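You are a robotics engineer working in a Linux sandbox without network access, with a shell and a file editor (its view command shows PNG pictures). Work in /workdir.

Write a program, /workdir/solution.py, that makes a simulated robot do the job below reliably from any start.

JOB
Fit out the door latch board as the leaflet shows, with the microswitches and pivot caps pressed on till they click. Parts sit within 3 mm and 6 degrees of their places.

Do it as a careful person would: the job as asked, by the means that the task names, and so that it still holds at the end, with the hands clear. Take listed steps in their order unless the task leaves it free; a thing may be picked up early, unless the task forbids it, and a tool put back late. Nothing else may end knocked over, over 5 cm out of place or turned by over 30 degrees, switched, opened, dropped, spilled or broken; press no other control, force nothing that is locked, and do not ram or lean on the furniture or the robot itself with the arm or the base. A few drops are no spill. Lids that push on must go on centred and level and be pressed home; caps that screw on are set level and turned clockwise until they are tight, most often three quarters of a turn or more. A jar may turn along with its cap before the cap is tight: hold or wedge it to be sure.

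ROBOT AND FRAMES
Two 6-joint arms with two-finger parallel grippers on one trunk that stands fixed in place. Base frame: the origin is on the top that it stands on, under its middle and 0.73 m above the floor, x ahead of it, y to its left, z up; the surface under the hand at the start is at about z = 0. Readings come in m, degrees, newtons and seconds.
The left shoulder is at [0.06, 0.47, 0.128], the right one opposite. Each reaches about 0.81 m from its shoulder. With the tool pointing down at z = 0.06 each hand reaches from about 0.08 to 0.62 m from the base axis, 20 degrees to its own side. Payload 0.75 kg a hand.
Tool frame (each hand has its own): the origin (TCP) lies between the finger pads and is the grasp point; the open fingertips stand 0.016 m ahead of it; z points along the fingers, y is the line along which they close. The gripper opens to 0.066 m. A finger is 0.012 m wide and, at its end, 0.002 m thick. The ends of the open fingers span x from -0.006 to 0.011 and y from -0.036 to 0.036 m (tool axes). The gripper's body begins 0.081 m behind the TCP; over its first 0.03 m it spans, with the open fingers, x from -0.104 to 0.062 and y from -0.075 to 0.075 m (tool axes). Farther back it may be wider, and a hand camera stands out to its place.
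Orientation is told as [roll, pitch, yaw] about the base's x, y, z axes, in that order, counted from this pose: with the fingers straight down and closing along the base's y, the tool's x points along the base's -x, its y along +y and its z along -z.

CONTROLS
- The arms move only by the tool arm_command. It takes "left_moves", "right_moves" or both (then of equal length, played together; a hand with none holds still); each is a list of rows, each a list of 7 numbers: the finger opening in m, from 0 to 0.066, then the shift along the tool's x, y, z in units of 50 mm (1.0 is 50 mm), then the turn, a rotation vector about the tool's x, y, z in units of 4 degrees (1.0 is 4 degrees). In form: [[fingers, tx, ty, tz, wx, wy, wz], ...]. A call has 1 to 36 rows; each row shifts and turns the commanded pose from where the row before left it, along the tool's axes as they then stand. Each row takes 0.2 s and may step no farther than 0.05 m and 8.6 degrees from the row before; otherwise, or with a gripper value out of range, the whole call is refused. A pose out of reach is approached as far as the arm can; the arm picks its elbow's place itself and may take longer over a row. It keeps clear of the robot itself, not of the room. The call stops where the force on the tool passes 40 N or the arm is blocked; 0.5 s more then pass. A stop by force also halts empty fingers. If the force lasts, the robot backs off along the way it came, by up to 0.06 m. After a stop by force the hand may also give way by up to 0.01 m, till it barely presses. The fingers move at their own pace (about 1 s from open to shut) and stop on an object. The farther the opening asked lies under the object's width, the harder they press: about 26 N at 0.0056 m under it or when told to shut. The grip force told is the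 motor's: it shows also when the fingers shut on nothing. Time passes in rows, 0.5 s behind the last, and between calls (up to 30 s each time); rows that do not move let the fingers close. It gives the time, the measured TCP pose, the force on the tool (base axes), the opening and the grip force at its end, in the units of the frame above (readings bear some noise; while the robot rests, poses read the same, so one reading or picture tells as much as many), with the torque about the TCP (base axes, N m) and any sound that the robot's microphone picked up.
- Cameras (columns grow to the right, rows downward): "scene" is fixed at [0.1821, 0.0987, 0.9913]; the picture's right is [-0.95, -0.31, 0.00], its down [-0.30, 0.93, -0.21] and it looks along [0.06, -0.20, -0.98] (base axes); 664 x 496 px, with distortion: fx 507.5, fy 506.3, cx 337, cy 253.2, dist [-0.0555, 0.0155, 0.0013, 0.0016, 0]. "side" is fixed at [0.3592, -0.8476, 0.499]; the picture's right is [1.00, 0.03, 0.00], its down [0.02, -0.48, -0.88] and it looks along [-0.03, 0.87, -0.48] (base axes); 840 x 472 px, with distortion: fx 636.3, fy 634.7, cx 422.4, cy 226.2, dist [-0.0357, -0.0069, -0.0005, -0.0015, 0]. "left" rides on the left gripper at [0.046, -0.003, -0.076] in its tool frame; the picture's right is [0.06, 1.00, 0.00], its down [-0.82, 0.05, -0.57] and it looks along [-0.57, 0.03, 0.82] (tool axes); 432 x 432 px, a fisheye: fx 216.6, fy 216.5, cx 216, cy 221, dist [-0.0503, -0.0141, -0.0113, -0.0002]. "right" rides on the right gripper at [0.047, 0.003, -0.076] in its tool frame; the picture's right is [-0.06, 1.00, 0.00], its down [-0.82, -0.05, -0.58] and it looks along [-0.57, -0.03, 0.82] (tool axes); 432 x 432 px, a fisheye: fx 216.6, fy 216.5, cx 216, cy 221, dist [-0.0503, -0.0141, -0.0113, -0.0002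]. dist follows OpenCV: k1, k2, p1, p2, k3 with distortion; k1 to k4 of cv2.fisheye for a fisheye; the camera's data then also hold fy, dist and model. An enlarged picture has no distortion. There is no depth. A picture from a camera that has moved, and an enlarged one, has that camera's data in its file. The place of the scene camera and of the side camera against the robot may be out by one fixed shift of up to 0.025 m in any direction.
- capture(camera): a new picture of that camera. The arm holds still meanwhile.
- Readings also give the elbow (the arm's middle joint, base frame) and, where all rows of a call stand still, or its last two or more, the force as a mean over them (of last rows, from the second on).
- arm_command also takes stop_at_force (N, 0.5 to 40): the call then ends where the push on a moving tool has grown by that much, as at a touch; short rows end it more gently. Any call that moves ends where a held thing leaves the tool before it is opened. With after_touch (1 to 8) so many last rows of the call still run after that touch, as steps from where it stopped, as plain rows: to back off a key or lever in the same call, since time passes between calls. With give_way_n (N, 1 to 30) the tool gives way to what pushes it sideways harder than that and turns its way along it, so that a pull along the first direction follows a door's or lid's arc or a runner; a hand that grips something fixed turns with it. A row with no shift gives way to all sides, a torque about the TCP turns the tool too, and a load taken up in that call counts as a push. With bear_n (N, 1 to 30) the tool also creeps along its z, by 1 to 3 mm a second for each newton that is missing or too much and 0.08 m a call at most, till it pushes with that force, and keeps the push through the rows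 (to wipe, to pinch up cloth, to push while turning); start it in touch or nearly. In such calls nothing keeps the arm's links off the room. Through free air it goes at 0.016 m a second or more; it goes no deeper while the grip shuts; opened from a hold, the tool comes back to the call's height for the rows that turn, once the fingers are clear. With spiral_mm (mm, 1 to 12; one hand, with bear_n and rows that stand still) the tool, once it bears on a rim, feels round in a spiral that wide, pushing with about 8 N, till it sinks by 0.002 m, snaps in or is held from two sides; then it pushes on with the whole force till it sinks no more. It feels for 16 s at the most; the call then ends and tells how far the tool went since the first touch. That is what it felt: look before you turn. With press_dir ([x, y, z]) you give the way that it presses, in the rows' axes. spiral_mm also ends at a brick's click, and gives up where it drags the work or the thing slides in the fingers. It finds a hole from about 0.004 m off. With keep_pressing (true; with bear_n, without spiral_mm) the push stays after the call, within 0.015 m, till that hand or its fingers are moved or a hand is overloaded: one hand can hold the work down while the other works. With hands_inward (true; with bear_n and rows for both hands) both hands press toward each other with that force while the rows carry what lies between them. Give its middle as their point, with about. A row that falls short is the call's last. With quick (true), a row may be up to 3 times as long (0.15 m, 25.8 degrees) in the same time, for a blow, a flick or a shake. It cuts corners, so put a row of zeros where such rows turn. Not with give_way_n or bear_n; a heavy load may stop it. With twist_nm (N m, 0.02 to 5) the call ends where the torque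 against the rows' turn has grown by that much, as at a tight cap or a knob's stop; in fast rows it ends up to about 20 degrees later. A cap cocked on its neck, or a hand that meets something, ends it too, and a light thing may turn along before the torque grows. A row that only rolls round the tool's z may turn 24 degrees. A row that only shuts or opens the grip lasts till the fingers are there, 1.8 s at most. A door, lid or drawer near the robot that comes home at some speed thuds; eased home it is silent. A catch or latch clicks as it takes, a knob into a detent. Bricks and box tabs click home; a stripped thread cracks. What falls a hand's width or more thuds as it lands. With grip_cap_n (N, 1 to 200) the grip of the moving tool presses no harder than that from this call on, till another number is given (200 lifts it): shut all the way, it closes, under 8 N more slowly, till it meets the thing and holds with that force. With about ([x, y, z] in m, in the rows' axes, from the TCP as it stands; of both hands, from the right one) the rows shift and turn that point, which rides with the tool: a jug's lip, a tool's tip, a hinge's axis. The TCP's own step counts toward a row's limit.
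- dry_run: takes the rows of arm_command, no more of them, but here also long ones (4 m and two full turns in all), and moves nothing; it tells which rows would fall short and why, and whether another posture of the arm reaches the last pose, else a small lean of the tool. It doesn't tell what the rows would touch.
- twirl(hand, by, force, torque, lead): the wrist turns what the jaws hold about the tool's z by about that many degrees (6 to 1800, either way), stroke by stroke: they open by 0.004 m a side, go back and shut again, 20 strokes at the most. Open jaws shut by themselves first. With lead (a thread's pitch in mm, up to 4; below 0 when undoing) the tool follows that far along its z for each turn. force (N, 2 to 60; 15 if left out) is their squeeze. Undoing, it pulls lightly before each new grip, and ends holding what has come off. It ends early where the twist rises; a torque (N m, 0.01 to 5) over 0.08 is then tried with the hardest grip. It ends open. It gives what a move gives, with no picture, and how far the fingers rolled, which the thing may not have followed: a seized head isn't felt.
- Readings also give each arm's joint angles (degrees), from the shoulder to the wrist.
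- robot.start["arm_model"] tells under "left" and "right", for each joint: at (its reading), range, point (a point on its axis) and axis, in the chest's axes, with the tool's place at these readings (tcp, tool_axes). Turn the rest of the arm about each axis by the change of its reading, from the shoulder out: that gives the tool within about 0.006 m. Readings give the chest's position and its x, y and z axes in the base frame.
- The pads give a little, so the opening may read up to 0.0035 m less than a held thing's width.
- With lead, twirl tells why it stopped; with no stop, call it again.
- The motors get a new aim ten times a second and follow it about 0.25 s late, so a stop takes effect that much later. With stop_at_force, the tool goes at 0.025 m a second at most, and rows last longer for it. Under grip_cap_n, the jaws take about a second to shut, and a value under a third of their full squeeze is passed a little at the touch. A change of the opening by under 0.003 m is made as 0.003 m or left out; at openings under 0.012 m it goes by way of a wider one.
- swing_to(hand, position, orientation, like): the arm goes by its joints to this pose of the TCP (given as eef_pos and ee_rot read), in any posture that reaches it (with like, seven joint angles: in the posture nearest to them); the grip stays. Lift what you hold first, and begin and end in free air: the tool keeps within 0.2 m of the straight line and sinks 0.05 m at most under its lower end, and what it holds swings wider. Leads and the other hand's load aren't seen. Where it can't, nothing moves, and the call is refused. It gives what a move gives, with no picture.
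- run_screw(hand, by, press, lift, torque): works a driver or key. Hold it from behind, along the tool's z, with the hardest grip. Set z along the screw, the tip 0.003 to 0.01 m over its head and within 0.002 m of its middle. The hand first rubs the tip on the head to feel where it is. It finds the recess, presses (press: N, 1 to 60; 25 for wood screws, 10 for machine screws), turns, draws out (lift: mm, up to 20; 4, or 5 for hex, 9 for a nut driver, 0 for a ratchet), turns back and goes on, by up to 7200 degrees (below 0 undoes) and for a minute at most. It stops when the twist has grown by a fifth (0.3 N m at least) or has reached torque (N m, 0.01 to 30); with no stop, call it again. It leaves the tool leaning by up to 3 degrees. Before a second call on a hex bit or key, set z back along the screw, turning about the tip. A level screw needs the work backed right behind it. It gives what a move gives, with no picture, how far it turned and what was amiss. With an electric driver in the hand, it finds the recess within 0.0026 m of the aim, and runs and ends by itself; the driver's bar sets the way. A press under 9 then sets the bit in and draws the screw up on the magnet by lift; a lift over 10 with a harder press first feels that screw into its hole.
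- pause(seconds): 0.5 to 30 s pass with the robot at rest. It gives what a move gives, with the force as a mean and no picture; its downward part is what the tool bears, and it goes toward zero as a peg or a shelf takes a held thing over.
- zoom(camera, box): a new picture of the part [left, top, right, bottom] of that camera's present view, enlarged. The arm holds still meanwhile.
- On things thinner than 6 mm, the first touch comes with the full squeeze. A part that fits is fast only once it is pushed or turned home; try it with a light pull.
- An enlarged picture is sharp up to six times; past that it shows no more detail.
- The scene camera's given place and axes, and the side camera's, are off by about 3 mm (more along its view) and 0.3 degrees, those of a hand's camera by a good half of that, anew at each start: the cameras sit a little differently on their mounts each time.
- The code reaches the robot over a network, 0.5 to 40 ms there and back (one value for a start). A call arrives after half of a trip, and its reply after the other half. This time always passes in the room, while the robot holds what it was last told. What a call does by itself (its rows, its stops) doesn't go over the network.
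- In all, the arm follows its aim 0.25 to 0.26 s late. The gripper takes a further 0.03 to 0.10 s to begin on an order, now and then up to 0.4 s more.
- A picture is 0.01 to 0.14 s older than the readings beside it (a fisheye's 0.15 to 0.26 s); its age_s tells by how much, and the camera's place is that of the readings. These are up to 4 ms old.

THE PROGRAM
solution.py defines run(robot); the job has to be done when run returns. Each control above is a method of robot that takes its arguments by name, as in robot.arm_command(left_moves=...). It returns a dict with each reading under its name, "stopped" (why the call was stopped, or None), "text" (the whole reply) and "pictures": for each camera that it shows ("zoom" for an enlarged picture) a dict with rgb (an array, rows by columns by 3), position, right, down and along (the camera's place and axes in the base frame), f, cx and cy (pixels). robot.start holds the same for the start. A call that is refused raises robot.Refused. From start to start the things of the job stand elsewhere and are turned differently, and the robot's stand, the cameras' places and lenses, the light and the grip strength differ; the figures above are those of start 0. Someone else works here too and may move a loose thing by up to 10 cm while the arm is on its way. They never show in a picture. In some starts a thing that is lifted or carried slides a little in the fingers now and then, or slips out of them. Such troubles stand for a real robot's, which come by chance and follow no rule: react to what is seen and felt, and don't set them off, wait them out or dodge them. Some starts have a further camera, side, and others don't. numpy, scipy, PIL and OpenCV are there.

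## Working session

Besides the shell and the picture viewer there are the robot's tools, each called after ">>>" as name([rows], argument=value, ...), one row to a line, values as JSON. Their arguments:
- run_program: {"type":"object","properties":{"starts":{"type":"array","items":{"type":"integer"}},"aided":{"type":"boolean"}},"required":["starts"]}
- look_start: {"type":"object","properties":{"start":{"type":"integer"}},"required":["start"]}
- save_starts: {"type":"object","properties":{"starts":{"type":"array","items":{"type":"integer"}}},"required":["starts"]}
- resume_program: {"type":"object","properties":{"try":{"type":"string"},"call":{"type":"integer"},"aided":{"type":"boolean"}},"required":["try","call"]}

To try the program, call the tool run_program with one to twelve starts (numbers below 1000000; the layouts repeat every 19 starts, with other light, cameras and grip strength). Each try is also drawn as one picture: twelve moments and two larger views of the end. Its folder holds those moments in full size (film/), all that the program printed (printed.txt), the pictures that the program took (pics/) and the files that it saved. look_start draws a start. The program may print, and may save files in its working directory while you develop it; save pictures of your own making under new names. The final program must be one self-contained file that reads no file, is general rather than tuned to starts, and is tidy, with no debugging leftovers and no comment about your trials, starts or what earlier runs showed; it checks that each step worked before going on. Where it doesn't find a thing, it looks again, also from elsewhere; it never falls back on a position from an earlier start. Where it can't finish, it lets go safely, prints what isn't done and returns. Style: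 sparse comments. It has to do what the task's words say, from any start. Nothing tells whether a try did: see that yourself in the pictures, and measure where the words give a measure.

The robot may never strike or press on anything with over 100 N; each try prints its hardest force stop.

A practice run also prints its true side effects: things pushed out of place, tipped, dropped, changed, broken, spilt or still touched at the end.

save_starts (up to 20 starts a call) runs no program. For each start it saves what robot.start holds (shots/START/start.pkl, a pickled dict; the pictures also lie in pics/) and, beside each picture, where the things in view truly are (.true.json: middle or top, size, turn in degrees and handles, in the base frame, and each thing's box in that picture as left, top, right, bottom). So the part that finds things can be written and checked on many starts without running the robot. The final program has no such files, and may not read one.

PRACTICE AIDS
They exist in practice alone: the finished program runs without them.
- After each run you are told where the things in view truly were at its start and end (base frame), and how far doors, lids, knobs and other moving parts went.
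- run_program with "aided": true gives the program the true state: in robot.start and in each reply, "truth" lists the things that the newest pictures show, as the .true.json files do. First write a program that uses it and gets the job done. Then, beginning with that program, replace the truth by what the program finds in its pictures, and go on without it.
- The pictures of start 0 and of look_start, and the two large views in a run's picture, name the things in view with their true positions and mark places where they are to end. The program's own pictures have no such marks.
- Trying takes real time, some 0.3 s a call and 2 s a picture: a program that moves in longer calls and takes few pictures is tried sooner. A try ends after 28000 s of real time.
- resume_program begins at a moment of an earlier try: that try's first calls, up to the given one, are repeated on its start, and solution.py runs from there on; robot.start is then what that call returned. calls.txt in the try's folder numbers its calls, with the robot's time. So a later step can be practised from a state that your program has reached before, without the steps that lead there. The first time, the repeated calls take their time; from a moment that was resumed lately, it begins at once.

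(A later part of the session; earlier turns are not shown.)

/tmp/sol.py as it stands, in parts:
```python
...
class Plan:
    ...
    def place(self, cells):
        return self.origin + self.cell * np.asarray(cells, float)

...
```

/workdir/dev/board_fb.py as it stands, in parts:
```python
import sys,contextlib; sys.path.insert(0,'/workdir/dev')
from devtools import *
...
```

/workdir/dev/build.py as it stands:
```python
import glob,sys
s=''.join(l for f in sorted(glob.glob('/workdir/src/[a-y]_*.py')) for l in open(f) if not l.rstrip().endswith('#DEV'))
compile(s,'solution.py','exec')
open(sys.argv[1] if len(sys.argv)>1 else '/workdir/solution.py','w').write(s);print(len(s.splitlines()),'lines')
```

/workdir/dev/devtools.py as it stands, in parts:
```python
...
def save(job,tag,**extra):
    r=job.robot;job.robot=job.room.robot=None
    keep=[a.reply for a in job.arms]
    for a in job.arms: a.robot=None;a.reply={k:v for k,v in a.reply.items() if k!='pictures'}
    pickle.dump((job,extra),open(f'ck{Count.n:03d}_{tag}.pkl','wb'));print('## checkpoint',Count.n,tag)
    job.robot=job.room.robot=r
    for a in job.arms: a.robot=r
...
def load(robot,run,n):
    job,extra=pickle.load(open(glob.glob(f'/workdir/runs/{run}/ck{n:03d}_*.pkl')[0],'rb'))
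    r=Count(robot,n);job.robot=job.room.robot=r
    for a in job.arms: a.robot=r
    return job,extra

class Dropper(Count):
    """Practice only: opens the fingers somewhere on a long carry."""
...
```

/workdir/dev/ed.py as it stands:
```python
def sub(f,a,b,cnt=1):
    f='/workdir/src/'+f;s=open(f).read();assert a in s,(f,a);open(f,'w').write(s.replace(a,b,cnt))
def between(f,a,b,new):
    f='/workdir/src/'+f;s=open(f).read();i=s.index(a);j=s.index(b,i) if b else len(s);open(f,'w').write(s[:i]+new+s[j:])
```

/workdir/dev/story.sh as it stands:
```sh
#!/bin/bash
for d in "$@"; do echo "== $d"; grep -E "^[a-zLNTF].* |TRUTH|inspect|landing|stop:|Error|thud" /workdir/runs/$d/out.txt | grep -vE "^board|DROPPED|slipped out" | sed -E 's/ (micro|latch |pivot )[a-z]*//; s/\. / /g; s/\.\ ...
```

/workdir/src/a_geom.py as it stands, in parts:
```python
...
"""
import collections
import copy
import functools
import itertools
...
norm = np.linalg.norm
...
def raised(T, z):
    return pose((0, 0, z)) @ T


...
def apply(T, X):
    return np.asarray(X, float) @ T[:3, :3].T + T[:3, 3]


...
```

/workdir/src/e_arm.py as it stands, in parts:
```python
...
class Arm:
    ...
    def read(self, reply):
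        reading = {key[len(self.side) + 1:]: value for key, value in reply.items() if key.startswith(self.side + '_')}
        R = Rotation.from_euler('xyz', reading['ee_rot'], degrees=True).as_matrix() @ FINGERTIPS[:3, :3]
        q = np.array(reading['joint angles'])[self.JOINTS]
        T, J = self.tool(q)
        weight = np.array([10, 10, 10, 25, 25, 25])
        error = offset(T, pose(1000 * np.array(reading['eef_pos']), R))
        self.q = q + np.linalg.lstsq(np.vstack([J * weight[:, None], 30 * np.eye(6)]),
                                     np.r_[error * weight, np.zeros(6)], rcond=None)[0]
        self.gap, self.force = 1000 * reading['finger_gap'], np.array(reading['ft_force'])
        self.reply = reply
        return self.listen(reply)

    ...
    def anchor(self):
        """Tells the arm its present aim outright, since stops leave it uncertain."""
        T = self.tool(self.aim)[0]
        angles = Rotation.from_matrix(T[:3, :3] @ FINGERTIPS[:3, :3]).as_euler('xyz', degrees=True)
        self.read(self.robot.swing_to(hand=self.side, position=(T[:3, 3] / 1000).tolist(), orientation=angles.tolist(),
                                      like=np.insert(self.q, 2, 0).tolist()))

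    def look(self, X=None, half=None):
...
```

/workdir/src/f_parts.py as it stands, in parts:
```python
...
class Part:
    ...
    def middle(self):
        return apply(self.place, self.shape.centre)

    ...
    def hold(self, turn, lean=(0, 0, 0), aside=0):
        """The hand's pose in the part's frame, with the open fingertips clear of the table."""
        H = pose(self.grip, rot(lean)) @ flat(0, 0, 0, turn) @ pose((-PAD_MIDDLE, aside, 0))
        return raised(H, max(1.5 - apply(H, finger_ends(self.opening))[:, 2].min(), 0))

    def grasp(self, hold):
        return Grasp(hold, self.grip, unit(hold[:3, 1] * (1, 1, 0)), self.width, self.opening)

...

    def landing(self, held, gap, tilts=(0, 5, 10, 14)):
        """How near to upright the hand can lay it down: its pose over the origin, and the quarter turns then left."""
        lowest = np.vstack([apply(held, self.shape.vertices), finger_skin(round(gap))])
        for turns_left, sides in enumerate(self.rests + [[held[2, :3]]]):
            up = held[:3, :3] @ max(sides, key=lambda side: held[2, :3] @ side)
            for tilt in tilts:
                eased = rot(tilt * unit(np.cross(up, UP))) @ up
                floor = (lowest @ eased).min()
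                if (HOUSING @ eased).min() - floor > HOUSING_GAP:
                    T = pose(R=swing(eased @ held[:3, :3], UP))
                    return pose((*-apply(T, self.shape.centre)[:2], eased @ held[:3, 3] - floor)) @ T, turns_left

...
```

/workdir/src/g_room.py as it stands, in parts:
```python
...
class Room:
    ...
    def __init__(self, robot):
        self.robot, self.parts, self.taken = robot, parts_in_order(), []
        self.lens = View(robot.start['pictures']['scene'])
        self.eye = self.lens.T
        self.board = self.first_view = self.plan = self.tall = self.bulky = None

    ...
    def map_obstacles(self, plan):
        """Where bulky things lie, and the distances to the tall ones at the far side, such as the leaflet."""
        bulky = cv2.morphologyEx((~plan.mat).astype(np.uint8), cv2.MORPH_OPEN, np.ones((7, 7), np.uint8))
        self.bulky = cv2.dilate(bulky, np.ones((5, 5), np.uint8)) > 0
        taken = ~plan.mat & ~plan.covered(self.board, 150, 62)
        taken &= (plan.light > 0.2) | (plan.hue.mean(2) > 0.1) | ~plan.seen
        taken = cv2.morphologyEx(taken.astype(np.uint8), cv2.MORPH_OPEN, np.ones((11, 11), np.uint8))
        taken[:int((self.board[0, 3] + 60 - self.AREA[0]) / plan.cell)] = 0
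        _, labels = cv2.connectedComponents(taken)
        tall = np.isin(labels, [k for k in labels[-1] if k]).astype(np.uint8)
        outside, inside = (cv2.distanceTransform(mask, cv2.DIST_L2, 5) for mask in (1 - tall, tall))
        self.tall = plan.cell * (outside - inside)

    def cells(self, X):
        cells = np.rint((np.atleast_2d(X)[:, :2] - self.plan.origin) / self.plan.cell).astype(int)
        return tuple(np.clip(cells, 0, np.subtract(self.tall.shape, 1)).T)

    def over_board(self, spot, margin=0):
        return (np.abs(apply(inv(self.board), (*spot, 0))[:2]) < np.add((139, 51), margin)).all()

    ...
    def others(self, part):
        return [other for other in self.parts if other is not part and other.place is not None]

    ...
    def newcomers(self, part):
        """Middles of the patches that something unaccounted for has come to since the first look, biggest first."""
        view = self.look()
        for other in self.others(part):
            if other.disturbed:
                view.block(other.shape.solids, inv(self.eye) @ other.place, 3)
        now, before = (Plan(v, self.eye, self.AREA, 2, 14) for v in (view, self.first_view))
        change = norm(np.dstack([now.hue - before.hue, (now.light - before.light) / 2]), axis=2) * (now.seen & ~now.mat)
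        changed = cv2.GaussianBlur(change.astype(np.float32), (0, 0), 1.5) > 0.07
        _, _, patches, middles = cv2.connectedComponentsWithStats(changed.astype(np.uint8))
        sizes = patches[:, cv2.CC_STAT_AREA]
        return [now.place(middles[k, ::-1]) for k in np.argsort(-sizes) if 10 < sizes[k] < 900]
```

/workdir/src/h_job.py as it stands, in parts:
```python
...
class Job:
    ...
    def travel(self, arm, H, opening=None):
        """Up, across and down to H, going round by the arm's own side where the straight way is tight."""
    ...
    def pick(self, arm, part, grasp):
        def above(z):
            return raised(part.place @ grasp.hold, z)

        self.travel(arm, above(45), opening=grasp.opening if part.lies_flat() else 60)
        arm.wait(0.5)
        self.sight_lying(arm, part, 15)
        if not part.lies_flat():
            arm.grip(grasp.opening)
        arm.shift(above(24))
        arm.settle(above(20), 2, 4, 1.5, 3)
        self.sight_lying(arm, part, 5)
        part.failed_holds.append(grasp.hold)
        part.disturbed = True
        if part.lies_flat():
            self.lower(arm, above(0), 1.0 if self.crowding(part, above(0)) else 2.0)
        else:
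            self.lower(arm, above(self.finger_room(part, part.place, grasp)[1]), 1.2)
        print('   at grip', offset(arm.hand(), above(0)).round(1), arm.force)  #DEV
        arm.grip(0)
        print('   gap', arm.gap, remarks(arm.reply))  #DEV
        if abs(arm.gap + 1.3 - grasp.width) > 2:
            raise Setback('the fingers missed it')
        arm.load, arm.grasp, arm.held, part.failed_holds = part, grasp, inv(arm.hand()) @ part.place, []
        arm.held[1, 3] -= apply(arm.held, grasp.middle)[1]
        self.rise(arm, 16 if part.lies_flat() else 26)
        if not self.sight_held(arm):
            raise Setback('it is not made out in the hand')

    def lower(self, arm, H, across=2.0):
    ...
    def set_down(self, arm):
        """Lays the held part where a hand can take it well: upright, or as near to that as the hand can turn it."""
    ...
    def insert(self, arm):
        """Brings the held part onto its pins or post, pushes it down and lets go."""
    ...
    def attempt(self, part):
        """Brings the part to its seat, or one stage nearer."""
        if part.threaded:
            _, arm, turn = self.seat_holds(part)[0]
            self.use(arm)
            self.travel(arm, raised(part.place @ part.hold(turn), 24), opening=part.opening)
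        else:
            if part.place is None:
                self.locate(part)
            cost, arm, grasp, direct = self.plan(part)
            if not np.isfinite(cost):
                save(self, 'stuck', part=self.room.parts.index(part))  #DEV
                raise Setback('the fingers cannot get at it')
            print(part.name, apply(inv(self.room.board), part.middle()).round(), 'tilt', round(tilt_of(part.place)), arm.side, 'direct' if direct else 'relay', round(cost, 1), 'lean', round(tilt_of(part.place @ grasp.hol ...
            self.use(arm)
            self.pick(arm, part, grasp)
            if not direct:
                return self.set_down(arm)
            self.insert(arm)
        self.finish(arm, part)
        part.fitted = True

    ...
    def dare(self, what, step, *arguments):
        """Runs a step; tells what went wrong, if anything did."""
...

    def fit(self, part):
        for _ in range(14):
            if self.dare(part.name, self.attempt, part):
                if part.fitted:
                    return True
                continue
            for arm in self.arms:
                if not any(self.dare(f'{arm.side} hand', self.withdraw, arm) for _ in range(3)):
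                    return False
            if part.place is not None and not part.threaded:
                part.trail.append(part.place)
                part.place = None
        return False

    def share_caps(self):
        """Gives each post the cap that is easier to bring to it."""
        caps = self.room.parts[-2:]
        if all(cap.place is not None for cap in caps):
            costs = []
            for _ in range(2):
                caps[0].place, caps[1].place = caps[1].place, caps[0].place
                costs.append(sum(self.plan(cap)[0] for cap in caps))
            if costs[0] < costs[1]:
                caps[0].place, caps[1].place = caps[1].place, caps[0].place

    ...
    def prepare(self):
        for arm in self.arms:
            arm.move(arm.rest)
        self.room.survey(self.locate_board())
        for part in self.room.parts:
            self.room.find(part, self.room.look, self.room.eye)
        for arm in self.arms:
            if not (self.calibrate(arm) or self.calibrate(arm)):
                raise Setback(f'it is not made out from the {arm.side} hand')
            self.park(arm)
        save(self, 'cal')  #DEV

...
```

```bash
cd /workdir && tail -42 runs/033_start4014/out.txt | cut -c1-190; grep -n -B12 -A6 "slipped" runs/024_start3006/out.txt | cut -c1-190 | head -50
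```

```text
   gap 13.799999999999999 
   held 0.59 [ 0.4  0.1 -0.5  0.5  2.6  0.3] gap 13.8
   held 0.8 [ 0.7  0.2 -0.8  0.3 11.4 -5.7] gap 13.8
   held 0.62 [-0.1  0.   0.2  0.4 -0.7 -3.8] gap 13.8
   held 0.81 [ 0.   0.  -0.  -0.2 -0.2 -0.1] gap 13.8
   landing tilt 180 hand 21
   lower (-8.7 -0.1 25.1 F-1)(-7.9 1.7 22.4 F-0)(-8.2 2.4 21.9 F1)(-6.6 2.1 16.5 F-0)(-3.5 1.8 12.2 F2)(-1.4 0.2 6.1 F2)(-0.9 -0.0 4.6 F6)(-0.7 -0.1 4.5 F13)
second pivot cap [   7. -185.    6.] tilt 180 left relay 22.1 lean 32 aside 0 pinch (0, 0, 5.5) 15 28
   lying 0.68 [ 0.3 -1.5 -2.8  0.8 -1.3  8. ]
   lying 0.6 [-0.   0.2  0.   0.5 -0.9 -0. ]
   lower (-11.6 0.9 18.7 F1)(-8.9 3.0 15.1 F0)(-6.6 1.6 13.1 F1)(-5.7 -1.0 11.0 F0)(-4.8 -0.7 10.3 F0)(-3.8 -1.2 7.3 F1)(-4.3 -0.2 7.1 F0)(-3.7 0.2 6.7 F1)(-1.8 0.7 4.2 F2)(-1.8 -0.3 2.8 F3)
   at grip [ 0.2 -0.3 -4.3  0.1 -0.  -0.1] [-1.  5.  8.]
   gap 13.799999999999999 
   held 0.8 [ 1.7  0.3 -0.6 -0.6 -1.7  3.6] gap 13.8
   held 0.56 [ 0.7 -0.  -1.2 -0.5 -0.8 -2.5] gap 13.8
   held 0.77 [-0.3 -0.2  2.  -2.1 10.5 10.6] gap 13.8
   landing tilt 180 hand 24
   lower (-10.5 -0.6 23.2 F0)(-2.7 0.4 17.9 F1)(-4.1 -1.9 13.9 F1)(-2.2 -1.9 7.9 F2)(-1.9 -1.4 3.0 F7)(-1.8 -1.3 2.8 F12)
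second pivot cap [ -95. -146.    6.] tilt 180 left relay 22.1 lean 32 aside 0 pinch (0, 0, 5.5) 15 28
   lying 0.71 [-1.9 -1.6  0.7  0.9  1.6 -7.9]
   lying 0.69 [ 0.1 -0.3  0.   1.8  0.2 -0. ]
   lower (-10.4 1.3 19.0 F2)(-10.2 -2.6 13.0 F1)(-6.9 -0.4 12.6 F0)(-3.3 -0.1 10.3 F1)(-4.1 -0.4 8.4 F1)(-3.2 -0.3 7.1 F2)(-2.8 -1.0 4.2 F2)(-1.1 -0.5 0.7 F2)
   at grip [ 0.5 -0.8 -0.7 -0.   0.   0. ] [-0.4 -1.4  1.6]
   gap 13.5 
   held 0.61 [ 0.1  0.  -0.3  0.1  1.5  0.2] gap 13.5
   held 0.77 [ 0.4  0.1 -0.7 -0.4 10.7 -0.2] gap 13.5
   held 0.59 [-0.2 -0.   0.3 -0.  -0.9 -4. ] gap 13.5
   held 0.75 [ 0.  -0.1 -0.2 -0.6 -0.8 11.6] gap 13.5
   landing tilt 180 hand 22
   lower (-9.2 -5.1 19.1 F0)(-4.9 -0.9 14.8 F1)(-1.7 -0.6 9.5 F2)(0.3 -0.2 5.0 F0)(0.2 -0.2 4.6 F8)(0.1 -0.2 4.6 F7)
second pivot cap [   8. -185.    6.] tilt 180 left relay 22.1 lean 32 aside 0 pinch (0, 0, 5.5) 15 28
   lying 0.67 [-0.1 -1.4 -2.6 -2.6 -1.2  7.9]
   lying 0.61 [-0.4 -0.4  1.  -0.4  0.5  8. ]
   lower (-9.5 1.1 18.0 F2)(-7.4 -1.6 10.2 F-0)(-4.5 0.6 10.1 F1)(-0.7 -0.5 1.3 F-0)(-1.1 0.3 1.4 F-0)(-1.1 0.3 1.4 F-0)(-1.2 0.3 1.5 F0)(-1.0 0.3 1.5 F2)(-1.0 0.4 1.6 F2)(-1.0 0.4 1.4 F3)(-
   at grip [-0.4  0.  -2.9 -0.  -0.1 -0.1] [0.  1.6 9.5]
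   gap 13.799999999999999 
   held 0.48 [ 0.8  0.6  2.  -0.4  0.2 -4.3] gap 13.8
   held 0.76 [ 1.1  0.2  1.1  0.5 10.5 -5.9] gap 13.8
   held 0.67 [-0.1  0.   0.1 -0.7 -0.6 -0.3] gap 13.8
   landing tilt 180 hand 22
Not done: second pivot cap
FITTED 6
47-   thread (-3.5 -1.6 19.9 F1)(1.8 -3.3 12.6 F1)(0.7 -1.4 10.4 F1)(-0.1 -0.3 7.6 F2)(0.5 0.2 4.4 F2)(0.6 0.5 1.9 F1)(-0.5 1.3 -0.2 F2)(-0.8 0.7 -0.7 F2)(-0.4 0.1 -3.1 F1)
48-    heard: snap 159.3
49-   press (4.2 F1)(1.8 F6)(1.7 F12)(1.6 F15)(1.6 F18)(0.5 F20) True [-2.6  5.6 19.5]
50-   board 0.85 [ 0.37  0.17 -0.   -0.04  0.1   0.02]
51-   check 0.85 [-0.  -0.   0.7  0.6  0.4  0.1]
52-red microswitch [ 293. -268.  -97.] right direct 0.0 lean 0 aside 0 room 92
53-   lying 0.94 [ 0.4  0.3  2.1 -0.  -0.  -0. ]
54-   lying 0.93 [ 0.1 -0.2 -0.1 -0.  -0.  -0. ]
55-   at grip [-0.2  1.2 -0.1  0.2  0.1 -0.1] [-1.   0.5  2.3]
56-   gap 16.8 
57-   held 0.93 [ 0.1  0.  -0.1  0.2 -0.   0.2] gap 16.8
58-   stop: stopped in row 16 (right hand): the held thing left the tool; the commanded pose is now the measured one | stopped in row 16 (right hand): the held thing left the tool; the comma
59:red microswitch: it slipped out of the fingers
60-## checkpoint 170 setback
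61-   find red microswitch [218. 350.] 0.34 True [-0. -0.]
62-   find red microswitch [588. 328.] 0.37 True [  0. -11.]
63-   find red microswitch [434.   2.] 0.3 False [-3.  9.]
64-   find red microswitch [428.  40.] 0.33 False [  1. -11.]
65-   find red microswitch [594. 280.] 0.4 True [-0.  6.]
```

```bash
cd /workdir && grep -n -A30 "^first pivot cap \[" runs/033_start4013/out.txt | cut -c1-220 | head -60; ls runs/033_start4013/ | grep -v jpg | tail -22; tail -22 runs/033_start4013/calls.txt | cut -c1-200
```

```text
180:first pivot cap [370. -45.   6.] tilt 0 right direct 0.0 lean 0 aside 0 pinch (0, 0, 4.5) 15 29
181-   lying 0.89 [-0.8  1.6  0.6  0.  -0.   0.3]
182-   lying 0.81 [ 0.1  0.  -0.   0.  -0.  -0. ]
183-   at grip [-0.  -0.2 -0.2  0.1 -0.1 -0.2] [ 1.6 -0.2  2.9]
184-   gap 13.799999999999999 
185-   held 0.79 [-0.2 -0.2  0.2 -0.3 -1.1  4. ] gap 13.8
186-   stop: DROPPED (practice) |  836.9
187-first pivot cap: it slipped out of the fingers
188-## checkpoint 706 setback
189-   TRUTH pivot cap [164.  92.   6.] tilt 0
190-   TRUTH pivot cap [172. -16.   7.] tilt 90
191-first pivot cap: no free way
192-## checkpoint 711 setback
193-   TRUTH pivot cap [164.  92.   6.] tilt 0
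194-   TRUTH pivot cap [172. -16.   7.] tilt 90
195-first pivot cap: no free way
196-## checkpoint 714 setback
197-   TRUTH pivot cap [164.  92.   6.] tilt 0
198-   TRUTH pivot cap [172. -16.   7.] tilt 90
199-   inspect [ 301. -613.] 0.0 0 tilt 36 [615.  17. 151.] False
200-   inspect [  93. -576.] 0.52 226 tilt 62 [ 530. -202.   12.] True
201-   inspect [ 103. -573.] 0.36 187 tilt 121 [ 533. -200.    4.] False
202-   stop: None | right hand out of reach, approached as far as the arm can: row 9 (row 9: the arm would meet the robot's body; short by 0.007 m and 7.0 degrees) 880.4
203-first pivot cap: the arm was stopped
204-## checkpoint 729 setback
205-right hand: it found no way there; nothing moved
206-## checkpoint 731 setback
207-right hand: it found no way there; nothing moved
208-## checkpoint 732 setback
209-right hand: it found no way there; nothing moved
210-## checkpoint 733 setback
ck125_setback.pkl
ck161_setback.pkl
ck284_hover.pkl
ck339_hover.pkl
ck390_setback.pkl
ck473_hover.pkl
ck527_setback.pkl
ck602_hover.pkl
ck656_hover.pkl
ck706_setback.pkl
ck711_setback.pkl
ck714_setback.pkl
ck729_setback.pkl
ck731_setback.pkl
ck732_setback.pkl
ck733_setback.pkl
film
film.png
out.txt
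pics
printed.txt
solution.py
709 839.9 s swing_to
710 844.2 s arm_command
711 844.2 s capture
712 847.3 s swing_to
713 848.0 s swing_to
714 848.0 s capture
715 850.7 s swing_to
716 851.4 s swing_to
717 851.4 s capture
718 856.9 s arm_command
719 857.9 s pause
720 857.9 s zoom
721 861.5 s arm_command
722 862.5 s arm_command
723 863.5 s pause
724 863.5 s zoom
725 872.9 s arm_command
726 875.2 s arm_command
727 876.2 s pause
728 876.2 s zoom
729 880.4 s arm_command
730 881.2 s swing_to
```

```bash
cd /workdir/dev && cat > /tmp/e2.py <<'EOF'
import sys; sys.path.insert(0,'/workdir/dev')
from ed import *
sub('f_parts.py','tilts=(0, 5, 10, 14)','tilts=(0, 5, 10, 15, 20, 25)')
sub('a_geom.py','import collections\n','import collections\nimport contextlib\n')
sub('e_arm.py','''        self.read(self.robot.swing_to(hand=self.side, position=(T[:3, 3] / 1000).tolist(), orientation=angles.tolist(),
                                      like=np.insert(self.q, 2, 0).tolist()))
''','''        with contextlib.suppress(self.robot.Refused):
            self.read(self.robot.swing_to(hand=self.side, position=(T[:3, 3] / 1000).tolist(),
                                          orientation=angles.tolist(), like=np.insert(self.q, 2, 0).tolist()))
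''')
sub('g_room.py','''        return [now.place(middles[k, ::-1]) for k in np.argsort(-sizes) if 10 < sizes[k] < 900]
''','''        spots = [now.place(middles[k, ::-1]) for k in np.argsort(-sizes) if 10 < sizes[k] < 900]
        return [spot for spot in spots if self.over_board(spot, 30) or not self.fringes[self.cells(spot)][0]]
''')
sub('g_room.py','''        self.bulky = cv2.dilate(bulky, np.ones((5, 5), np.uint8)) > 0
''','''        self.bulky, self.fringes = (cv2.dilate(bulky, np.ones((n, n), np.uint8)) > 0 for n in (5, 11))
''')
sub('g_room.py','self.tall = self.bulky = None','self.tall = self.bulky = self.fringes = None')
sub('g_room.py','''"""Middles of the patches that something unaccounted for has come to since the first look, biggest first."""''',
 '''"""Middles of the patches that have changed since the first look, biggest first; the arms' edges left out."""''')
sub('h_job.py','''            self.travel(arm, raised(part.place @ part.hold(turn), 24), opening=part.opening)
''','''            self.travel(arm, raised(part.place @ part.hold(turn), 30), opening=part.opening)
            arm.clicked = False
''')
sub('h_job.py','''            self.pick(arm, part, grasp)
            if not direct:
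                return self.set_down(arm)
''','''            neighbours = [other for other in self.room.others(part) if norm(other.middle() - part.middle()) < 60]
            self.pick(arm, part, grasp)
            if not direct:
                self.set_down(arm)
                for other in neighbours:
                    other.fitted = False  # to be checked again
                return
''')
between('h_job.py','    def fit(self, part):','    def share_caps','''    def recover(self, part):
        """After a setback: clears the hands, and has the part looked for anew."""
        cleared = all(any(self.dare(f'{arm.side} hand', self.withdraw, arm) for _ in range(3)) for arm in self.arms)
        if part.place is not None and not part.threaded:
            part.trail.append(part.place)
            part.place = None
        return cleared

    def fit_parts(self):
        parts, attempts = self.room.parts, collections.Counter()
        while part := next((part for part in parts if not part.fitted), None):
            if part is parts[-2] and not attempts[part]:
                self.dare('pivot caps', self.share_caps)
            attempts[part] += 1
            if attempts[part] > 16 or not (self.dare(part.name, self.attempt, part) or self.recover(part)):
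                return

''')
sub('h_job.py','''            for part in self.room.parts:
                if part is self.room.parts[-2]:
                    self.dare('pivot caps', self.share_caps)
                if not self.fit(part):
                    break
''','''            self.fit_parts()
''')
EOF
python /tmp/e2.py && cd .. && python dev/build.py /tmp/sol.py && python dev/lint.py /tmp/sol.py; cat dev/t37.py | head -20; grep -n "checkpoint\|^orange\|^red\|landing" runs/033_start4012/out.txt | sed -n 1,45p | cut -c1-110
```

```text
1684 lines
from devtools import *
import time
def fresh(f):
    job,_=pickle.load(open(f,'rb'));job.room.taken=[]
    for p,q in zip(job.room.parts,parts_in_order()): p.pinches,p.rests,p.core,p.failed_holds=q.pinches,q.rests,q.core,[]
    return job
def chain(job,part):
    for stage in range(5):
        t=time.time();cost,arm,grasp,direct=job.plan(part)
        if direct or not np.isfinite(cost): print('   end',cost,direct,'%.1fs'%(time.time()-t));break
        arm.load,arm.held=part,inv(grasp.hold)
        lie,left=part.landing(arm.held,grasp.width-1);t1=time.time()
        try: spot=job.relay_spot(arm,lie)
        except Setback as e: print(e);break
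        print('   tilt %.0f cost %.1f %s lean %.0f -> left %d at'%(tilt_of(part.place),cost,arm.side,tilt_of(part.place@grasp.hold),left),grasp.middle,spot[:2,3].round(),'%.1fs %.1fs'%(t1-t,time.time()-t1))
        part.place=part.settled(spot);arm.load=None
if __name__=='__main__':
    job=fresh('/workdir/runs/028_start4013/ck302_setback.pkl');chain(job,job.room.parts[2])
    job=fresh('/workdir/runs/028_start4017/ck422_setback.pkl')
    for k,R in ((3,rot([-90,0,0])),(4,rot([-90,0,0])),(3,rot([0,0,-17])@np.eye(3)),):
25:## checkpoint 75 cal
34:## checkpoint 101 hover
40:red microswitch [187. 107.   6.] tilt 0 right direct 0.2 lean 0 aside 0 pinch (4, 0, 4) 18 32
47:red microswitch: it slipped out of the fingers
48:## checkpoint 153 setback
51:red microswitch [78. 74.  5.] tilt 0 right direct 0.0 lean 0 aside 0 pinch (4, 0, 4) 18 32
59:## checkpoint 186 hover
73:## checkpoint 244 hover
79:orange latch lever [ 67. 119.   7.] tilt 0 right relay 7.0 lean 18 aside 0 pinch (0, 0, 5) 15 29
86:orange latch lever: it slipped out of the fingers
87:## checkpoint 301 setback
90:orange latch lever [35. -2. 24.] tilt 91 right relay 77.3 lean 23 aside 4 pinch (0, 0, 7) 14.0 27.0
96:orange latch lever: the fingers missed it
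97:## checkpoint 329 setback
100:orange latch lever [35. -1. 24.] tilt 91 right relay 74.7 lean 26 aside -4 pinch (0, 0, 7) 14.0 27.0
106:orange latch lever: the fingers missed it
107:## checkpoint 365 setback
110:orange latch lever [30. -1. 24.] tilt 85 right relay 68.2 lean 6 aside -4 pinch (0, 0, 7) 14.0 27.0
116:orange latch lever: the fingers missed it
117:## checkpoint 397 setback
120:orange latch lever [30. -1. 25.] tilt 78 left relay 7.8 lean 33 aside -4 pinch (0, 0, 13) 15 28
126:orange latch lever: the fingers missed it
127:## checkpoint 433 setback
130:orange latch lever [28. -4. 24.] tilt 92 left relay 67.6 lean 20 aside 0 pinch (0, 0, 7) 14.0 27.0
139:   landing tilt 89 hand 0
140:orange latch lever [ -72. -118.   16.] tilt 89 right relay 5.9 lean 53 aside 0 pinch (-46, 14, 5) 8 21
142:orange latch lever: it is not where it was
143:## checkpoint 494 setback
146:orange latch lever [ -70. -118.    8.] tilt 91 right relay 6.4 lean 46 aside 0 pinch (0, 0, 13) 15 28
152:orange latch lever: the fingers missed it
153:## checkpoint 524 setback
156:orange latch lever [-90. -98.   7.] tilt 0 left direct 0.0 lean 0 aside 0 pinch (0, 0, 5) 15 29
164:## checkpoint 565 hover
177:## checkpoint 618 setback
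188:   landing tilt 0 hand 36
197:## checkpoint 696 hover
210:## checkpoint 749 setback
224:   landing tilt 90 hand 2
227:## checkpoint 798 setback
229:   landing tilt 90 hand 2
243:   landing tilt 10 hand 48
253:## checkpoint 906 hover
267:## checkpoint 956 setback
280:   landing tilt 90 hand 1
289:   landing tilt 5 hand 51
```

```bash
cd /workdir/dev && cat > /tmp/e3.py <<'EOF'
import sys; sys.path.insert(0,'/workdir/dev')
from ed import *
sub('h_job.py','''            neighbours = [other for other in self.room.others(part) if norm(other.middle() - part.middle()) < 60]
            self.pick(arm, part, grasp)
            if not direct:
                self.set_down(arm)
                for other in neighbours:
                    other.fitted = False  # to be checked again
                return
''','''            self.pick(arm, part, grasp)
            if not direct:
                return self.set_down(arm)
''')
sub('h_job.py','''        arm.held[1, 3] -= apply(arm.held, grasp.middle)[1]
''','''        arm.held[1, 3] -= apply(arm.held, grasp.middle)[1]
        for other in self.room.others(part):
            if self.room.over_board(part.middle()[:2]) and norm(other.middle() - part.middle()) < 60:
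                other.fitted = False  # it may come off with this one, so it is checked again
''')
EOF
python /tmp/e3.py
cat > drop2.py <<'EOF'
import sys,contextlib; sys.path.insert(0,'/workdir/dev')
from devtools import *
def run(robot):
    r=Dropper(robot,seed=int(abs(robot.start['pictures']['scene']['position'][0])*1e6));job=Job(r);r.job=job
    attempt=job.attempt;seen=set()
    def attempt2(part):
        if part.name not in seen: r.armed=part if r.rng.random()<0.75 else None
        seen.add(part.name)
        return attempt(part)
    job.attempt=attempt2
    find=job.room.newcomers
    def newcomers(part):
        out=find(part);things=r.truth['things'] if isinstance(r.truth,dict) else r.truth
        for t in things:
            if t['name']==part.name.replace('first ','').replace('second ',''):
                print('   TRUTH',t['name'],apply(inv(job.room.board),1000*np.array(t['centre'])+np.r_[np.mean([a.trim[:2] for a in job.arms],0),0]).round(),'tilt',t['tilt'])
        return out
    job.room.newcomers=newcomers
    import devtools,core
    def save2(job,tag,**extra):
        del job.attempt,job.room.newcomers
        devtools.save(job,tag,**extra)
        job.attempt=attempt2;job.room.newcomers=newcomers
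    core.save=save2
    with open('out.txt','w',buffering=1) as f, contextlib.redirect_stdout(f):
        try: job.run()
        finally: print('FITTED',sum(p.fitted for p in job.room.parts))
EOF
cat > res.py <<'EOF'
import sys,contextlib; sys.path.insert(0,'/workdir/dev')
from devtools import *
RUN,N='033_start4012',433
def run(robot):
    job,_=load(robot,RUN,N);job.room.map_obstacles(job.room.plan)
    with open('out.txt','w',buffering=1) as f, contextlib.redirect_stdout(f):
        try:
            job.recover(next(p for p in job.room.parts if not p.fitted));job.fit_parts()
            for arm in job.arms: job.dare('hand',job.stand_down,arm)
        finally: print('FITTED',sum(p.fitted for p in job.room.parts))
EOF
cp res.py ../solution.py; sed -n 428,436p ../runs/033_start4012/calls.txt
```

```text
428 559.1 s arm_command
429 560.1 s arm_command
430 561.0 s arm_command
431 561.9 s arm_command
432 562.9 s arm_command
433 564.4 s arm_command
434 566.0 s arm_command
435 567.1 s arm_command
436 568.2 s arm_command
```

>>> resume_program(try="033_start4012", call=433, aided=true)

```text
start 4012: the program ran to its end; ended at 1117 s after 473 calls; force stops 0; side effects: none; picture: runs/034_start4012/film.png
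truly, at the start (base frame, m): orange latch lever middle [0.477, -0.047, 0.007], turned 37.0 degrees; yellow latch lever middle [0.466, 0.112, 0.007], turned 30.0 degrees; grey microswitch middle [0.342, 0.215, 0.006], turned -120.0 degrees; red microswitch middle [0.466, -0.166, 0.006], turned -52.0 degrees; blue microswitch middle [0.224, -0.011, 0.006], turned 111.0 degrees; pivot cap middle [0.275, -0.015, 0.006], turned 16.0 degrees; pivot cap middle [0.517, -0.212, 0.006], turned 159.0 degrees; fan wheel middle [0.374, 0.381, 0.024], turned -90.0 degrees; terminal cover middle [0.259, 0.39, 0.007], turned -90.0 degrees; leaflet middle [0.651, 0.022, 0.133], turned -89.0 degrees; orange thrust collar middle [0.259, 0.445, 0.004], turned -90.0 degrees; thumb nut middle [0.389, 0.48, 0.01], turned -90.0 degrees; fuse carton middle [0.639, 0.34, 0.018], turned -84.0 degrees; blue spacer middle [0.259, 0.49, 0.01], turned -90.0 degrees; gold bearing strap middle [0.324, 0.51, 0.006], turned -95.0 degrees; thumb nut middle [0.389, 0.535, 0.01], turned -90.0 degrees
truly, at the end (base frame, m): orange latch lever middle [0.352, 0.083, 0.023], turned -90.0 degrees; yellow latch lever middle [0.352, -0.039, 0.023], turned -90.0 degrees; grey microswitch middle [0.378, 0.093, 0.025], turned -90.0 degrees; red microswitch middle [0.36, 0.007, 0.025], turned -90.0 degrees; blue microswitch middle [0.379, -0.069, 0.025], turned -90.0 degrees; pivot cap middle [0.345, 0.06, 0.037], turned -80.0 degrees; pivot cap middle [0.345, -0.032, 0.037], turned 72.0 degrees; blue spacer middle [0.259, 0.49, 0.01], turned -90.0 degrees; orange thrust collar middle [0.259, 0.445, 0.004], turned -90.0 degrees; terminal cover middle [0.259, 0.39, 0.007], turned -90.0 degrees; blue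 spacer middle [0.259, 0.535, 0.01], turned -90.0 degrees; gold bearing strap middle [0.324, 0.51, 0.006], turned -95.0 degrees; fan wheel middle [0.374, 0.381, 0.024], turned -90.0 degrees; thumb nut middle [0.389, 0.48, 0.01], turned -90.0 degrees; thumb nut middle [0.389, 0.535, 0.01], turned -90.0 degrees; fan bracket middle [0.354, 0.66, 0.049], turned -90.0 degrees
```

```bash
cd /workdir; dev/story.sh 034_start4012 | cut -c1-140; grep -E "check|press|snap" runs/034_start4012/out.txt | head -12 | cut -c1-150
```

```text
== 034_start4012
 inspect [335 -28] 0.85 354 tilt 92 [28 -4 24] True
orange [28 -4 24] tilt 92 left relay 67.8 lean 20 aside 0 pinch (0, 0, 7) 14.0 27.0
 landing tilt 94 hand 0
orange [ -73 -116 17] tilt 94 left relay 18.2 lean 33 aside 4 pinch (0, 0, 13) 15 28
orange: the fingers missed it
 inspect [221 75] 0.89 389 tilt 89 [ -70 -119 9] True
orange [ -70 -119 9] tilt 89 left relay 11.2 lean 50 aside 0 pinch (0, 0, 13) 15 28
 landing tilt 0 hand 28
orange [ -73 -117 7] tilt 0 left direct 0.0 lean 0 aside 0 pinch (0, 0, 5) 15 29
yellow [-92 108 7] tilt 0 left relay 4.0 lean 0 aside 0 pinch (0, 0, 5) 15 29
 landing tilt 0 hand 1
yellow [ 9 -158 7] tilt 0 right direct 0.0 lean 0 aside 0 pinch (0, 0, 5) 15 29
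first [ 36 -84 6] tilt 0 left direct 0.0 lean 0 aside 0 pinch (0, 0, 4.5) 15 29
second [233 159 6] tilt 0 right direct 0.0 lean 0 aside 0 pinch (0, 0, 4.5) 15 29
FITTED 7
   check 0.86 [-0.   0.   0.4  0.1 -0.6  0.3]
   press (4.7 F1)(4.8 F2)(4.7 F0)(3.6 F1)(1.6 F2)(0.6 F6)(0.5 F12)(0.5 F14)(0.5 F13)(0.5 F20)(0.5 F20)(0.6 F24)(0.6 F24)(0.5 F30)(0.6 F29)(0.5 F33)(0.
   check 0.86 [-0.1 -0.   0.4  0.2 -0.4  0.2]
## checkpoint 553 setback
## checkpoint 641 hover
   press (18.4 F2)(14.6 F3)(11.6 F1)(6.8 F1)(4.7 F3)(1.1 F2)(0.5 F9)(0.5 F12) False [ 0.  -0.1 11.8]
   check 0.76 [ 0.   0.4  0.2 -0.2 -0.5  0.1]
## checkpoint 735 hover
   press (16.8 F1)(14.3 F3)(11.7 F3)(8.5 F3)(4.3 F2)(1.0 F3)(-0.2 F8)(-0.2 F9)(-0.2 F13) False [-1.1 -0.6 13. ]
   check 0.71 [-0.   0.3 -0.3  0.2 -0.3 -0.1]
## checkpoint 790 hover
    heard: snap 1011.0
```

```bash
cd /workdir && sed -i "s/RUN,N=.*/RUN,N='033_start4013',706/" dev/res.py && cp dev/res.py solution.py; grep -n "checkpoint\|^second" runs/033_start4014/out.txt | tail -22 | cut -c1-100
```

```text
216:## checkpoint 774 setback
221:second pivot cap [  49. -134.    8.] tilt 179 left relay 22.1 lean 32 aside 0 pinch (0, 0, 5.5) 
231:second pivot cap [ -35. -185.    6.] tilt 180 left relay 22.1 lean 32 aside 0 pinch (0, 0, 5.5) 
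242:second pivot cap [ -93. -146.    6.] tilt 180 left relay 22.1 lean 32 aside 0 pinch (0, 0, 5.5) 
245:second pivot cap: it is not where it was
246:## checkpoint 886 setback
251:second pivot cap [ -92. -146.    7.] tilt 179 left relay 22.1 lean 32 aside 0 pinch (0, 0, 5.5) 
262:second pivot cap [ -12. -185.    6.] tilt 180 left relay 22.1 lean 32 aside 0 pinch (0, 0, 5.5) 
273:second pivot cap [   6. -185.    6.] tilt 180 left relay 22.1 lean 32 aside 0 pinch (0, 0, 5.5) 
284:second pivot cap [   8. -186.    6.] tilt 180 left relay 22.1 lean 32 aside 0 pinch (0, 0, 5.5) 
287:second pivot cap: it is not where it was
288:## checkpoint 1060 setback
295:second pivot cap [  11. -187.    7.] tilt 4 left relay 0.5 lean 0 aside 0 pinch (0, 0, 5.5) 15 2
297:second pivot cap: it is not where it was
298:## checkpoint 1089 setback
303:second pivot cap [   6. -186.    6.] tilt 179 left relay 22.1 lean 32 aside 0 pinch (0, 0, 5.5) 
306:second pivot cap: it is not where it was
307:## checkpoint 1113 setback
312:second pivot cap [  10. -186.    8.] tilt 179 left relay 22.1 lean 32 aside 0 pinch (0, 0, 5.5) 
324:second pivot cap [   7. -185.    6.] tilt 180 left relay 22.1 lean 32 aside 0 pinch (0, 0, 5.5) 
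335:second pivot cap [ -95. -146.    6.] tilt 180 left relay 22.1 lean 32 aside 0 pinch (0, 0, 5.5) 
347:second pivot cap [   8. -185.    6.] tilt 180 left relay 22.1 lean 32 aside 0 pinch (0, 0, 5.5) 
```

>>> resume_program(try="033_start4013", call=706, aided=true)

```text
start 4013: the program ran to its end; ended at 1029 s after 160 calls; force stops 0; side effects: none; picture: runs/035_start4013/film.png
truly, at the start (base frame, m): orange latch lever middle [0.417, 0.011, 0.007], turned 106.0 degrees; yellow latch lever middle [0.213, -0.042, 0.007], turned -89.0 degrees; grey microswitch middle [0.1, 0.017, 0.006], turned 83.0 degrees; red microswitch middle [0.28, -0.281, 0.006], turned 173.0 degrees; blue microswitch middle [0.406, 0.091, 0.006], turned 47.0 degrees; pivot cap middle [0.402, -0.195, 0.006], turned -173.0 degrees; pivot cap middle [0.263, -0.399, 0.006], turned 152.0 degrees; leaflet middle [0.624, -0.034, 0.133], turned -88.0 degrees; fan wheel middle [0.324, 0.331, 0.024], turned -90.0 degrees; terminal cover middle [0.209, 0.34, 0.007], turned -90.0 degrees; fuse carton middle [0.589, 0.29, 0.018], turned -84.0 degrees; orange thrust collar middle [0.209, 0.395, 0.004], turned -90.0 degrees; thumb nut middle [0.339, 0.43, 0.01], turned -90.0 degrees
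truly, at the end (base frame, m): orange latch lever middle [0.301, 0.034, 0.023], turned -90.0 degrees; yellow latch lever middle [0.301, -0.089, 0.023], turned -90.0 degrees; grey microswitch middle [0.328, 0.043, 0.025], turned -90.0 degrees; red microswitch middle [0.31, -0.043, 0.025], turned -90.0 degrees; blue microswitch middle [0.329, -0.119, 0.025], turned -90.0 degrees; pivot cap middle [0.295, -0.082, 0.037], turned -72.0 degrees; pivot cap middle [0.295, 0.01, 0.037], turned 21.0 degrees; blue spacer middle [0.209, 0.44, 0.01], turned -90.0 degrees; blue spacer middle [0.209, 0.485, 0.01], turned -90.0 degrees; orange thrust collar middle [0.209, 0.395, 0.004], turned -90.0 degrees; gold bearing strap middle [0.274, 0.46, 0.006], turned -95.0 degrees; terminal cover middle [0.209, 0.34, 0.007], turned -90.0 degrees; thumb nut middle [0.339, 0.43, 0.01], turned -90.0 degrees; fan wheel middle [0.324, 0.331, 0.024], turned -90.0 degrees; thumb nut middle [0.339, 0.485, 0.01], turned -90.0 degrees; fan bracket middle [0.304, 0.61, 0.049], turned -90.0 degrees
```

```bash
cd /workdir && dev/story.sh 035_start4013 | cut -c1-140; sed -i "s/RUN,N=.*/RUN,N='033_start4014',774/" dev/res.py && cp dev/res.py solution.py
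```

```text
== 035_start4013
 inspect [ 287 -213] 0.8 156 tilt 90 [173 -16 9] True
first [173 -16 9] tilt 90 right relay 2.2 lean 33 aside 0 pinch (0, 0, 5.5) 15 28
 landing tilt 5 hand 50
first [ 58 -85 6] tilt 0 right direct 0.0 lean 0 aside 0 pinch (0, 0, 4.5) 15 29
second [166 94 6] tilt 0 right direct 0.0 lean 0 aside 0 pinch (0, 0, 4.5) 15 29
FITTED 7
```

>>> resume_program(try="033_start4014", call=774, aided=true)

```text
start 4014: the program ran to its end; ended at 1201 s after 202 calls; force stops 0; side effects: none; picture: runs/036_start4014/film.png
truly, at the start (base frame, m): orange latch lever middle [0.471, -0.178, 0.007], turned 161.0 degrees; yellow latch lever middle [0.366, 0.229, 0.007], turned -168.0 degrees; grey microswitch middle [0.44, 0.201, 0.006], turned -147.0 degrees; red microswitch middle [0.223, -0.086, 0.006], turned 175.0 degrees; blue microswitch middle [0.24, 0.212, 0.006], turned -167.0 degrees; pivot cap middle [0.12, -0.024, 0.006], turned 2.0 degrees; pivot cap middle [0.276, -0.143, 0.006], turned -134.0 degrees; fan wheel middle [0.374, 0.381, 0.024], turned -90.0 degrees; terminal cover middle [0.259, 0.39, 0.007], turned -90.0 degrees; leaflet middle [0.646, 0.036, 0.133], turned -93.0 degrees; orange thrust collar middle [0.259, 0.445, 0.004], turned -90.0 degrees; thumb nut middle [0.389, 0.48, 0.01], turned -90.0 degrees; blue spacer middle [0.259, 0.49, 0.01], turned -90.0 degrees; diode carton middle [0.639, -0.34, 0.025], turned -99.0 degrees; fuse carton middle [0.639, 0.34, 0.018], turned -84.0 degrees; gold bearing strap middle [0.324, 0.51, 0.006], turned -95.0 degrees
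truly, at the end (base frame, m): orange latch lever middle [0.351, 0.083, 0.023], turned -90.0 degrees; yellow latch lever middle [0.351, -0.039, 0.023], turned -89.0 degrees; grey microswitch middle [0.378, 0.093, 0.025], turned -90.0 degrees; red microswitch middle [0.36, 0.007, 0.025], turned -90.0 degrees; blue microswitch middle [0.379, -0.069, 0.025], turned -90.0 degrees; pivot cap middle [0.345, 0.06, 0.037], turned 121.0 degrees; pivot cap middle [0.345, -0.032, 0.037], turned -90.0 degrees; blue spacer middle [0.259, 0.49, 0.01], turned -90.0 degrees; orange thrust collar middle [0.259, 0.445, 0.004], turned -90.0 degrees; terminal cover middle [0.259, 0.39, 0.007], turned -90.0 degrees; blue spacer middle [0.259, 0.535, 0.01], turned -90.0 degrees; gold bearing strap middle [0.324, 0.51, 0.006], turned -95.0 degrees; fan wheel middle [0.374, 0.381, 0.024], turned -90.0 degrees; thumb nut middle [0.389, 0.48, 0.01], turned -90.0 degrees; thumb nut middle [0.389, 0.535, 0.01], turned -90.0 degrees; fan bracket middle [0.354, 0.66, 0.049], turned -90.0 degrees
```

```bash
cd /workdir && dev/story.sh 036_start4014 | cut -c1-140; rm -rf src_v4; cp -r src src_v4; python dev/build.py && python dev/lint.py solution.py; grep -n "DEV\|shot(\|save(\|LOG\|remarks\|open(" solution.py; grep -n "print(" solution.py; grep -n "#" solution.py | grep -v -- "-----"; sed -n '/def recover/,$p' solution.py
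```

```text
== 036_start4014
 inspect [230 -41] 0.74 218 tilt 179 [ 49 -135 8] True
 inspect [231 -43] 0.71 221 tilt 179 [ 50 -134 8] True
second [ 49 -135 8] tilt 179 left relay 22.1 lean 32 aside 0 pinch (0, 0, 5.5) 15 28
second: the hand does not get down to its place
 inspect [230 -41] 0.76 220 tilt 179 [ 49 -134 8] True
 inspect [231 -43] 0.76 218 tilt 179 [ 49 -134 7] True
second [ 49 -134 8] tilt 179 left relay 22.1 lean 32 aside 0 pinch (0, 0, 5.5) 15 28
 landing tilt 110 hand 50
second [ 8 -183 8] tilt 90 left relay 4.1 lean 32 aside 0 pinch (0, 0, 5.5) 15 28
 landing tilt 5 hand 48
second [ 7 -183 6] tilt 0 right direct 0.0 lean 0 aside 0 pinch (0, 0, 4.5) 15 29
FITTED 7
1683 lines
1609:            print(f'{what}: {trouble}')
1679:        print('Not done: ' + ', '.join(left) if left else 'The latch board is fitted out.')
244:# The hand's frame lies between the fingertips, z up along the fingers, the camera on its -x side.
1247:                other.fitted = False  # it may come off with this one, so it is checked again
    def recover(self, part):
        """After a setback: clears the hands, and has the part looked for anew."""
        cleared = all(any(self.dare(f'{arm.side} hand', self.withdraw, arm) for _ in range(3)) for arm in self.arms)
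        if part.place is not None and not part.threaded:
            part.trail.append(part.place)
            part.place = None
        return cleared

    def fit_parts(self):
        parts, attempts = self.room.parts, collections.Counter()
        while part := next((part for part in parts if not part.fitted), None):
            if part is parts[-2] and not attempts[part]:
                self.dare('pivot caps', self.share_caps)
            attempts[part] += 1
            if attempts[part] > 16 or not (self.dare(part.name, self.attempt, part) or self.recover(part)):
                return

    def share_caps(self):
        """Gives each post the cap that is easier to bring to it."""
        caps = self.room.parts[-2:]
        if all(cap.place is not None for cap in caps):
            costs = []
            for _ in range(2):
                caps[0].place, caps[1].place = caps[1].place, caps[0].place
                costs.append(sum(self.plan(cap)[0] for cap in caps))
            if costs[0] < costs[1]:
                caps[0].place, caps[1].place = caps[1].place, caps[0].place

    def board_from_hands(self):
        for arm, yaw in itertools.product(self.arms, (50, 20, -10)):
            arm.move(flat(210, 0.3 * arm.pivots[0, 1], 200, -yaw * np.sign(arm.pivots[0, 1])))
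            arm.wait(0.5)
            board = self.room.find_board(arm.look_about, arm.eye())
            arm.move(arm.rest)
            if board is not None:
                return board
        raise Setback('it is not found')

    def locate_board(self):
        """Looks for the board from above; failing that from the hands, and from above again where they saw it."""
        room = self.room
        board = room.find_board(room.look, room.eye)
        if board is None:
            rough = self.board_from_hands()
            board = room.find_board(room.look, room.eye, np.repeat(rough[:2, 3], 2) + (-120, 120, -200, 200))
            if board is None:
                return rough
        room.eye = raised(room.eye, -board[2, 3])
        return board

    def prepare(self):
        for arm in self.arms:
            arm.move(arm.rest)
        self.room.survey(self.locate_board())
        for part in self.room.parts:
            self.room.find(part, self.room.look, self.room.eye)
        for arm in self.arms:
            if not (self.calibrate(arm) or self.calibrate(arm)):
                raise Setback(f'it is not made out from the {arm.side} hand')
            self.park(arm)

    def run(self):
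        if any(self.dare('latch board', self.prepare) for _ in range(2)):
            self.fit_parts()
            for arm in self.arms:
                self.dare(f'{arm.side} hand', self.stand_down, arm)
        left = [part.name for part in self.room.parts if not part.fitted]
        print('Not done: ' + ', '.join(left) if left else 'The latch board is fitted out.')


def run(robot):
    Job(robot).run()
```

```bash
cd /workdir && sed -i 's/^        self.reply = reply$/        self.reply = reply  #DEV/' src/e_arm.py && python dev/build.py && python - <<'EOF'
import ast
t=ast.parse(open('solution.py').read())
loads={n.attr for n in ast.walk(t) if isinstance(n,ast.Attribute) and isinstance(n.ctx,ast.Load)}
print({n.attr for n in ast.walk(t) if isinstance(n,ast.Attribute) and isinstance(n.ctx,ast.Store)}-loads)
for c in ast.walk(t):
    if isinstance(c,ast.ClassDef):
        print(c.name,[f.name for f in c.body if isinstance(f,ast.FunctionDef) and f.name not in loads and not f.name.startswith('__')])
EOF
grep -n "\.reply\|\.entry\|\.outlook" solution.py | head; python -c "import solution"; rm -rf __pycache__; cp solution.py dev/good_037.py
```

```text
1682 lines
set()
Shape []
View []
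Fit []
Plan []
Setback []
Arm []
Part []
Room []
Job []
765:            self.width, self.grip, self.height, self.entry = 18, (4, 0, 4), 11, PIN_TOP - PAD
770:            self.width, self.grip, self.height, self.entry = 15, (0, 0, 4.5), 12, POST_TOP - PLATE - HUB
775:            self.width, self.grip, self.height, self.entry = 15, (0, 0, 5), HUB, POST_TOP - PLATE
1084:        self.outlook = 0
1305:            over, push = -miss[2] - part.entry, arm.force[2] - free
1330:        self.travel(arm, raised(self.room.board @ part.goal @ inv(arm.held), part.entry + 16))
1343:            self.rise(arm, H[2, 3] + part.entry + 12 - arm.hand()[2, 3])
1502:        self.outlook += 110
1504:        choices = [(ahead / 20 + abs(wrap(yaw - self.outlook)) / 90, arm, flat(*spot, SAFE, yaw) @ pose((-ahead, 0, 0)))
```

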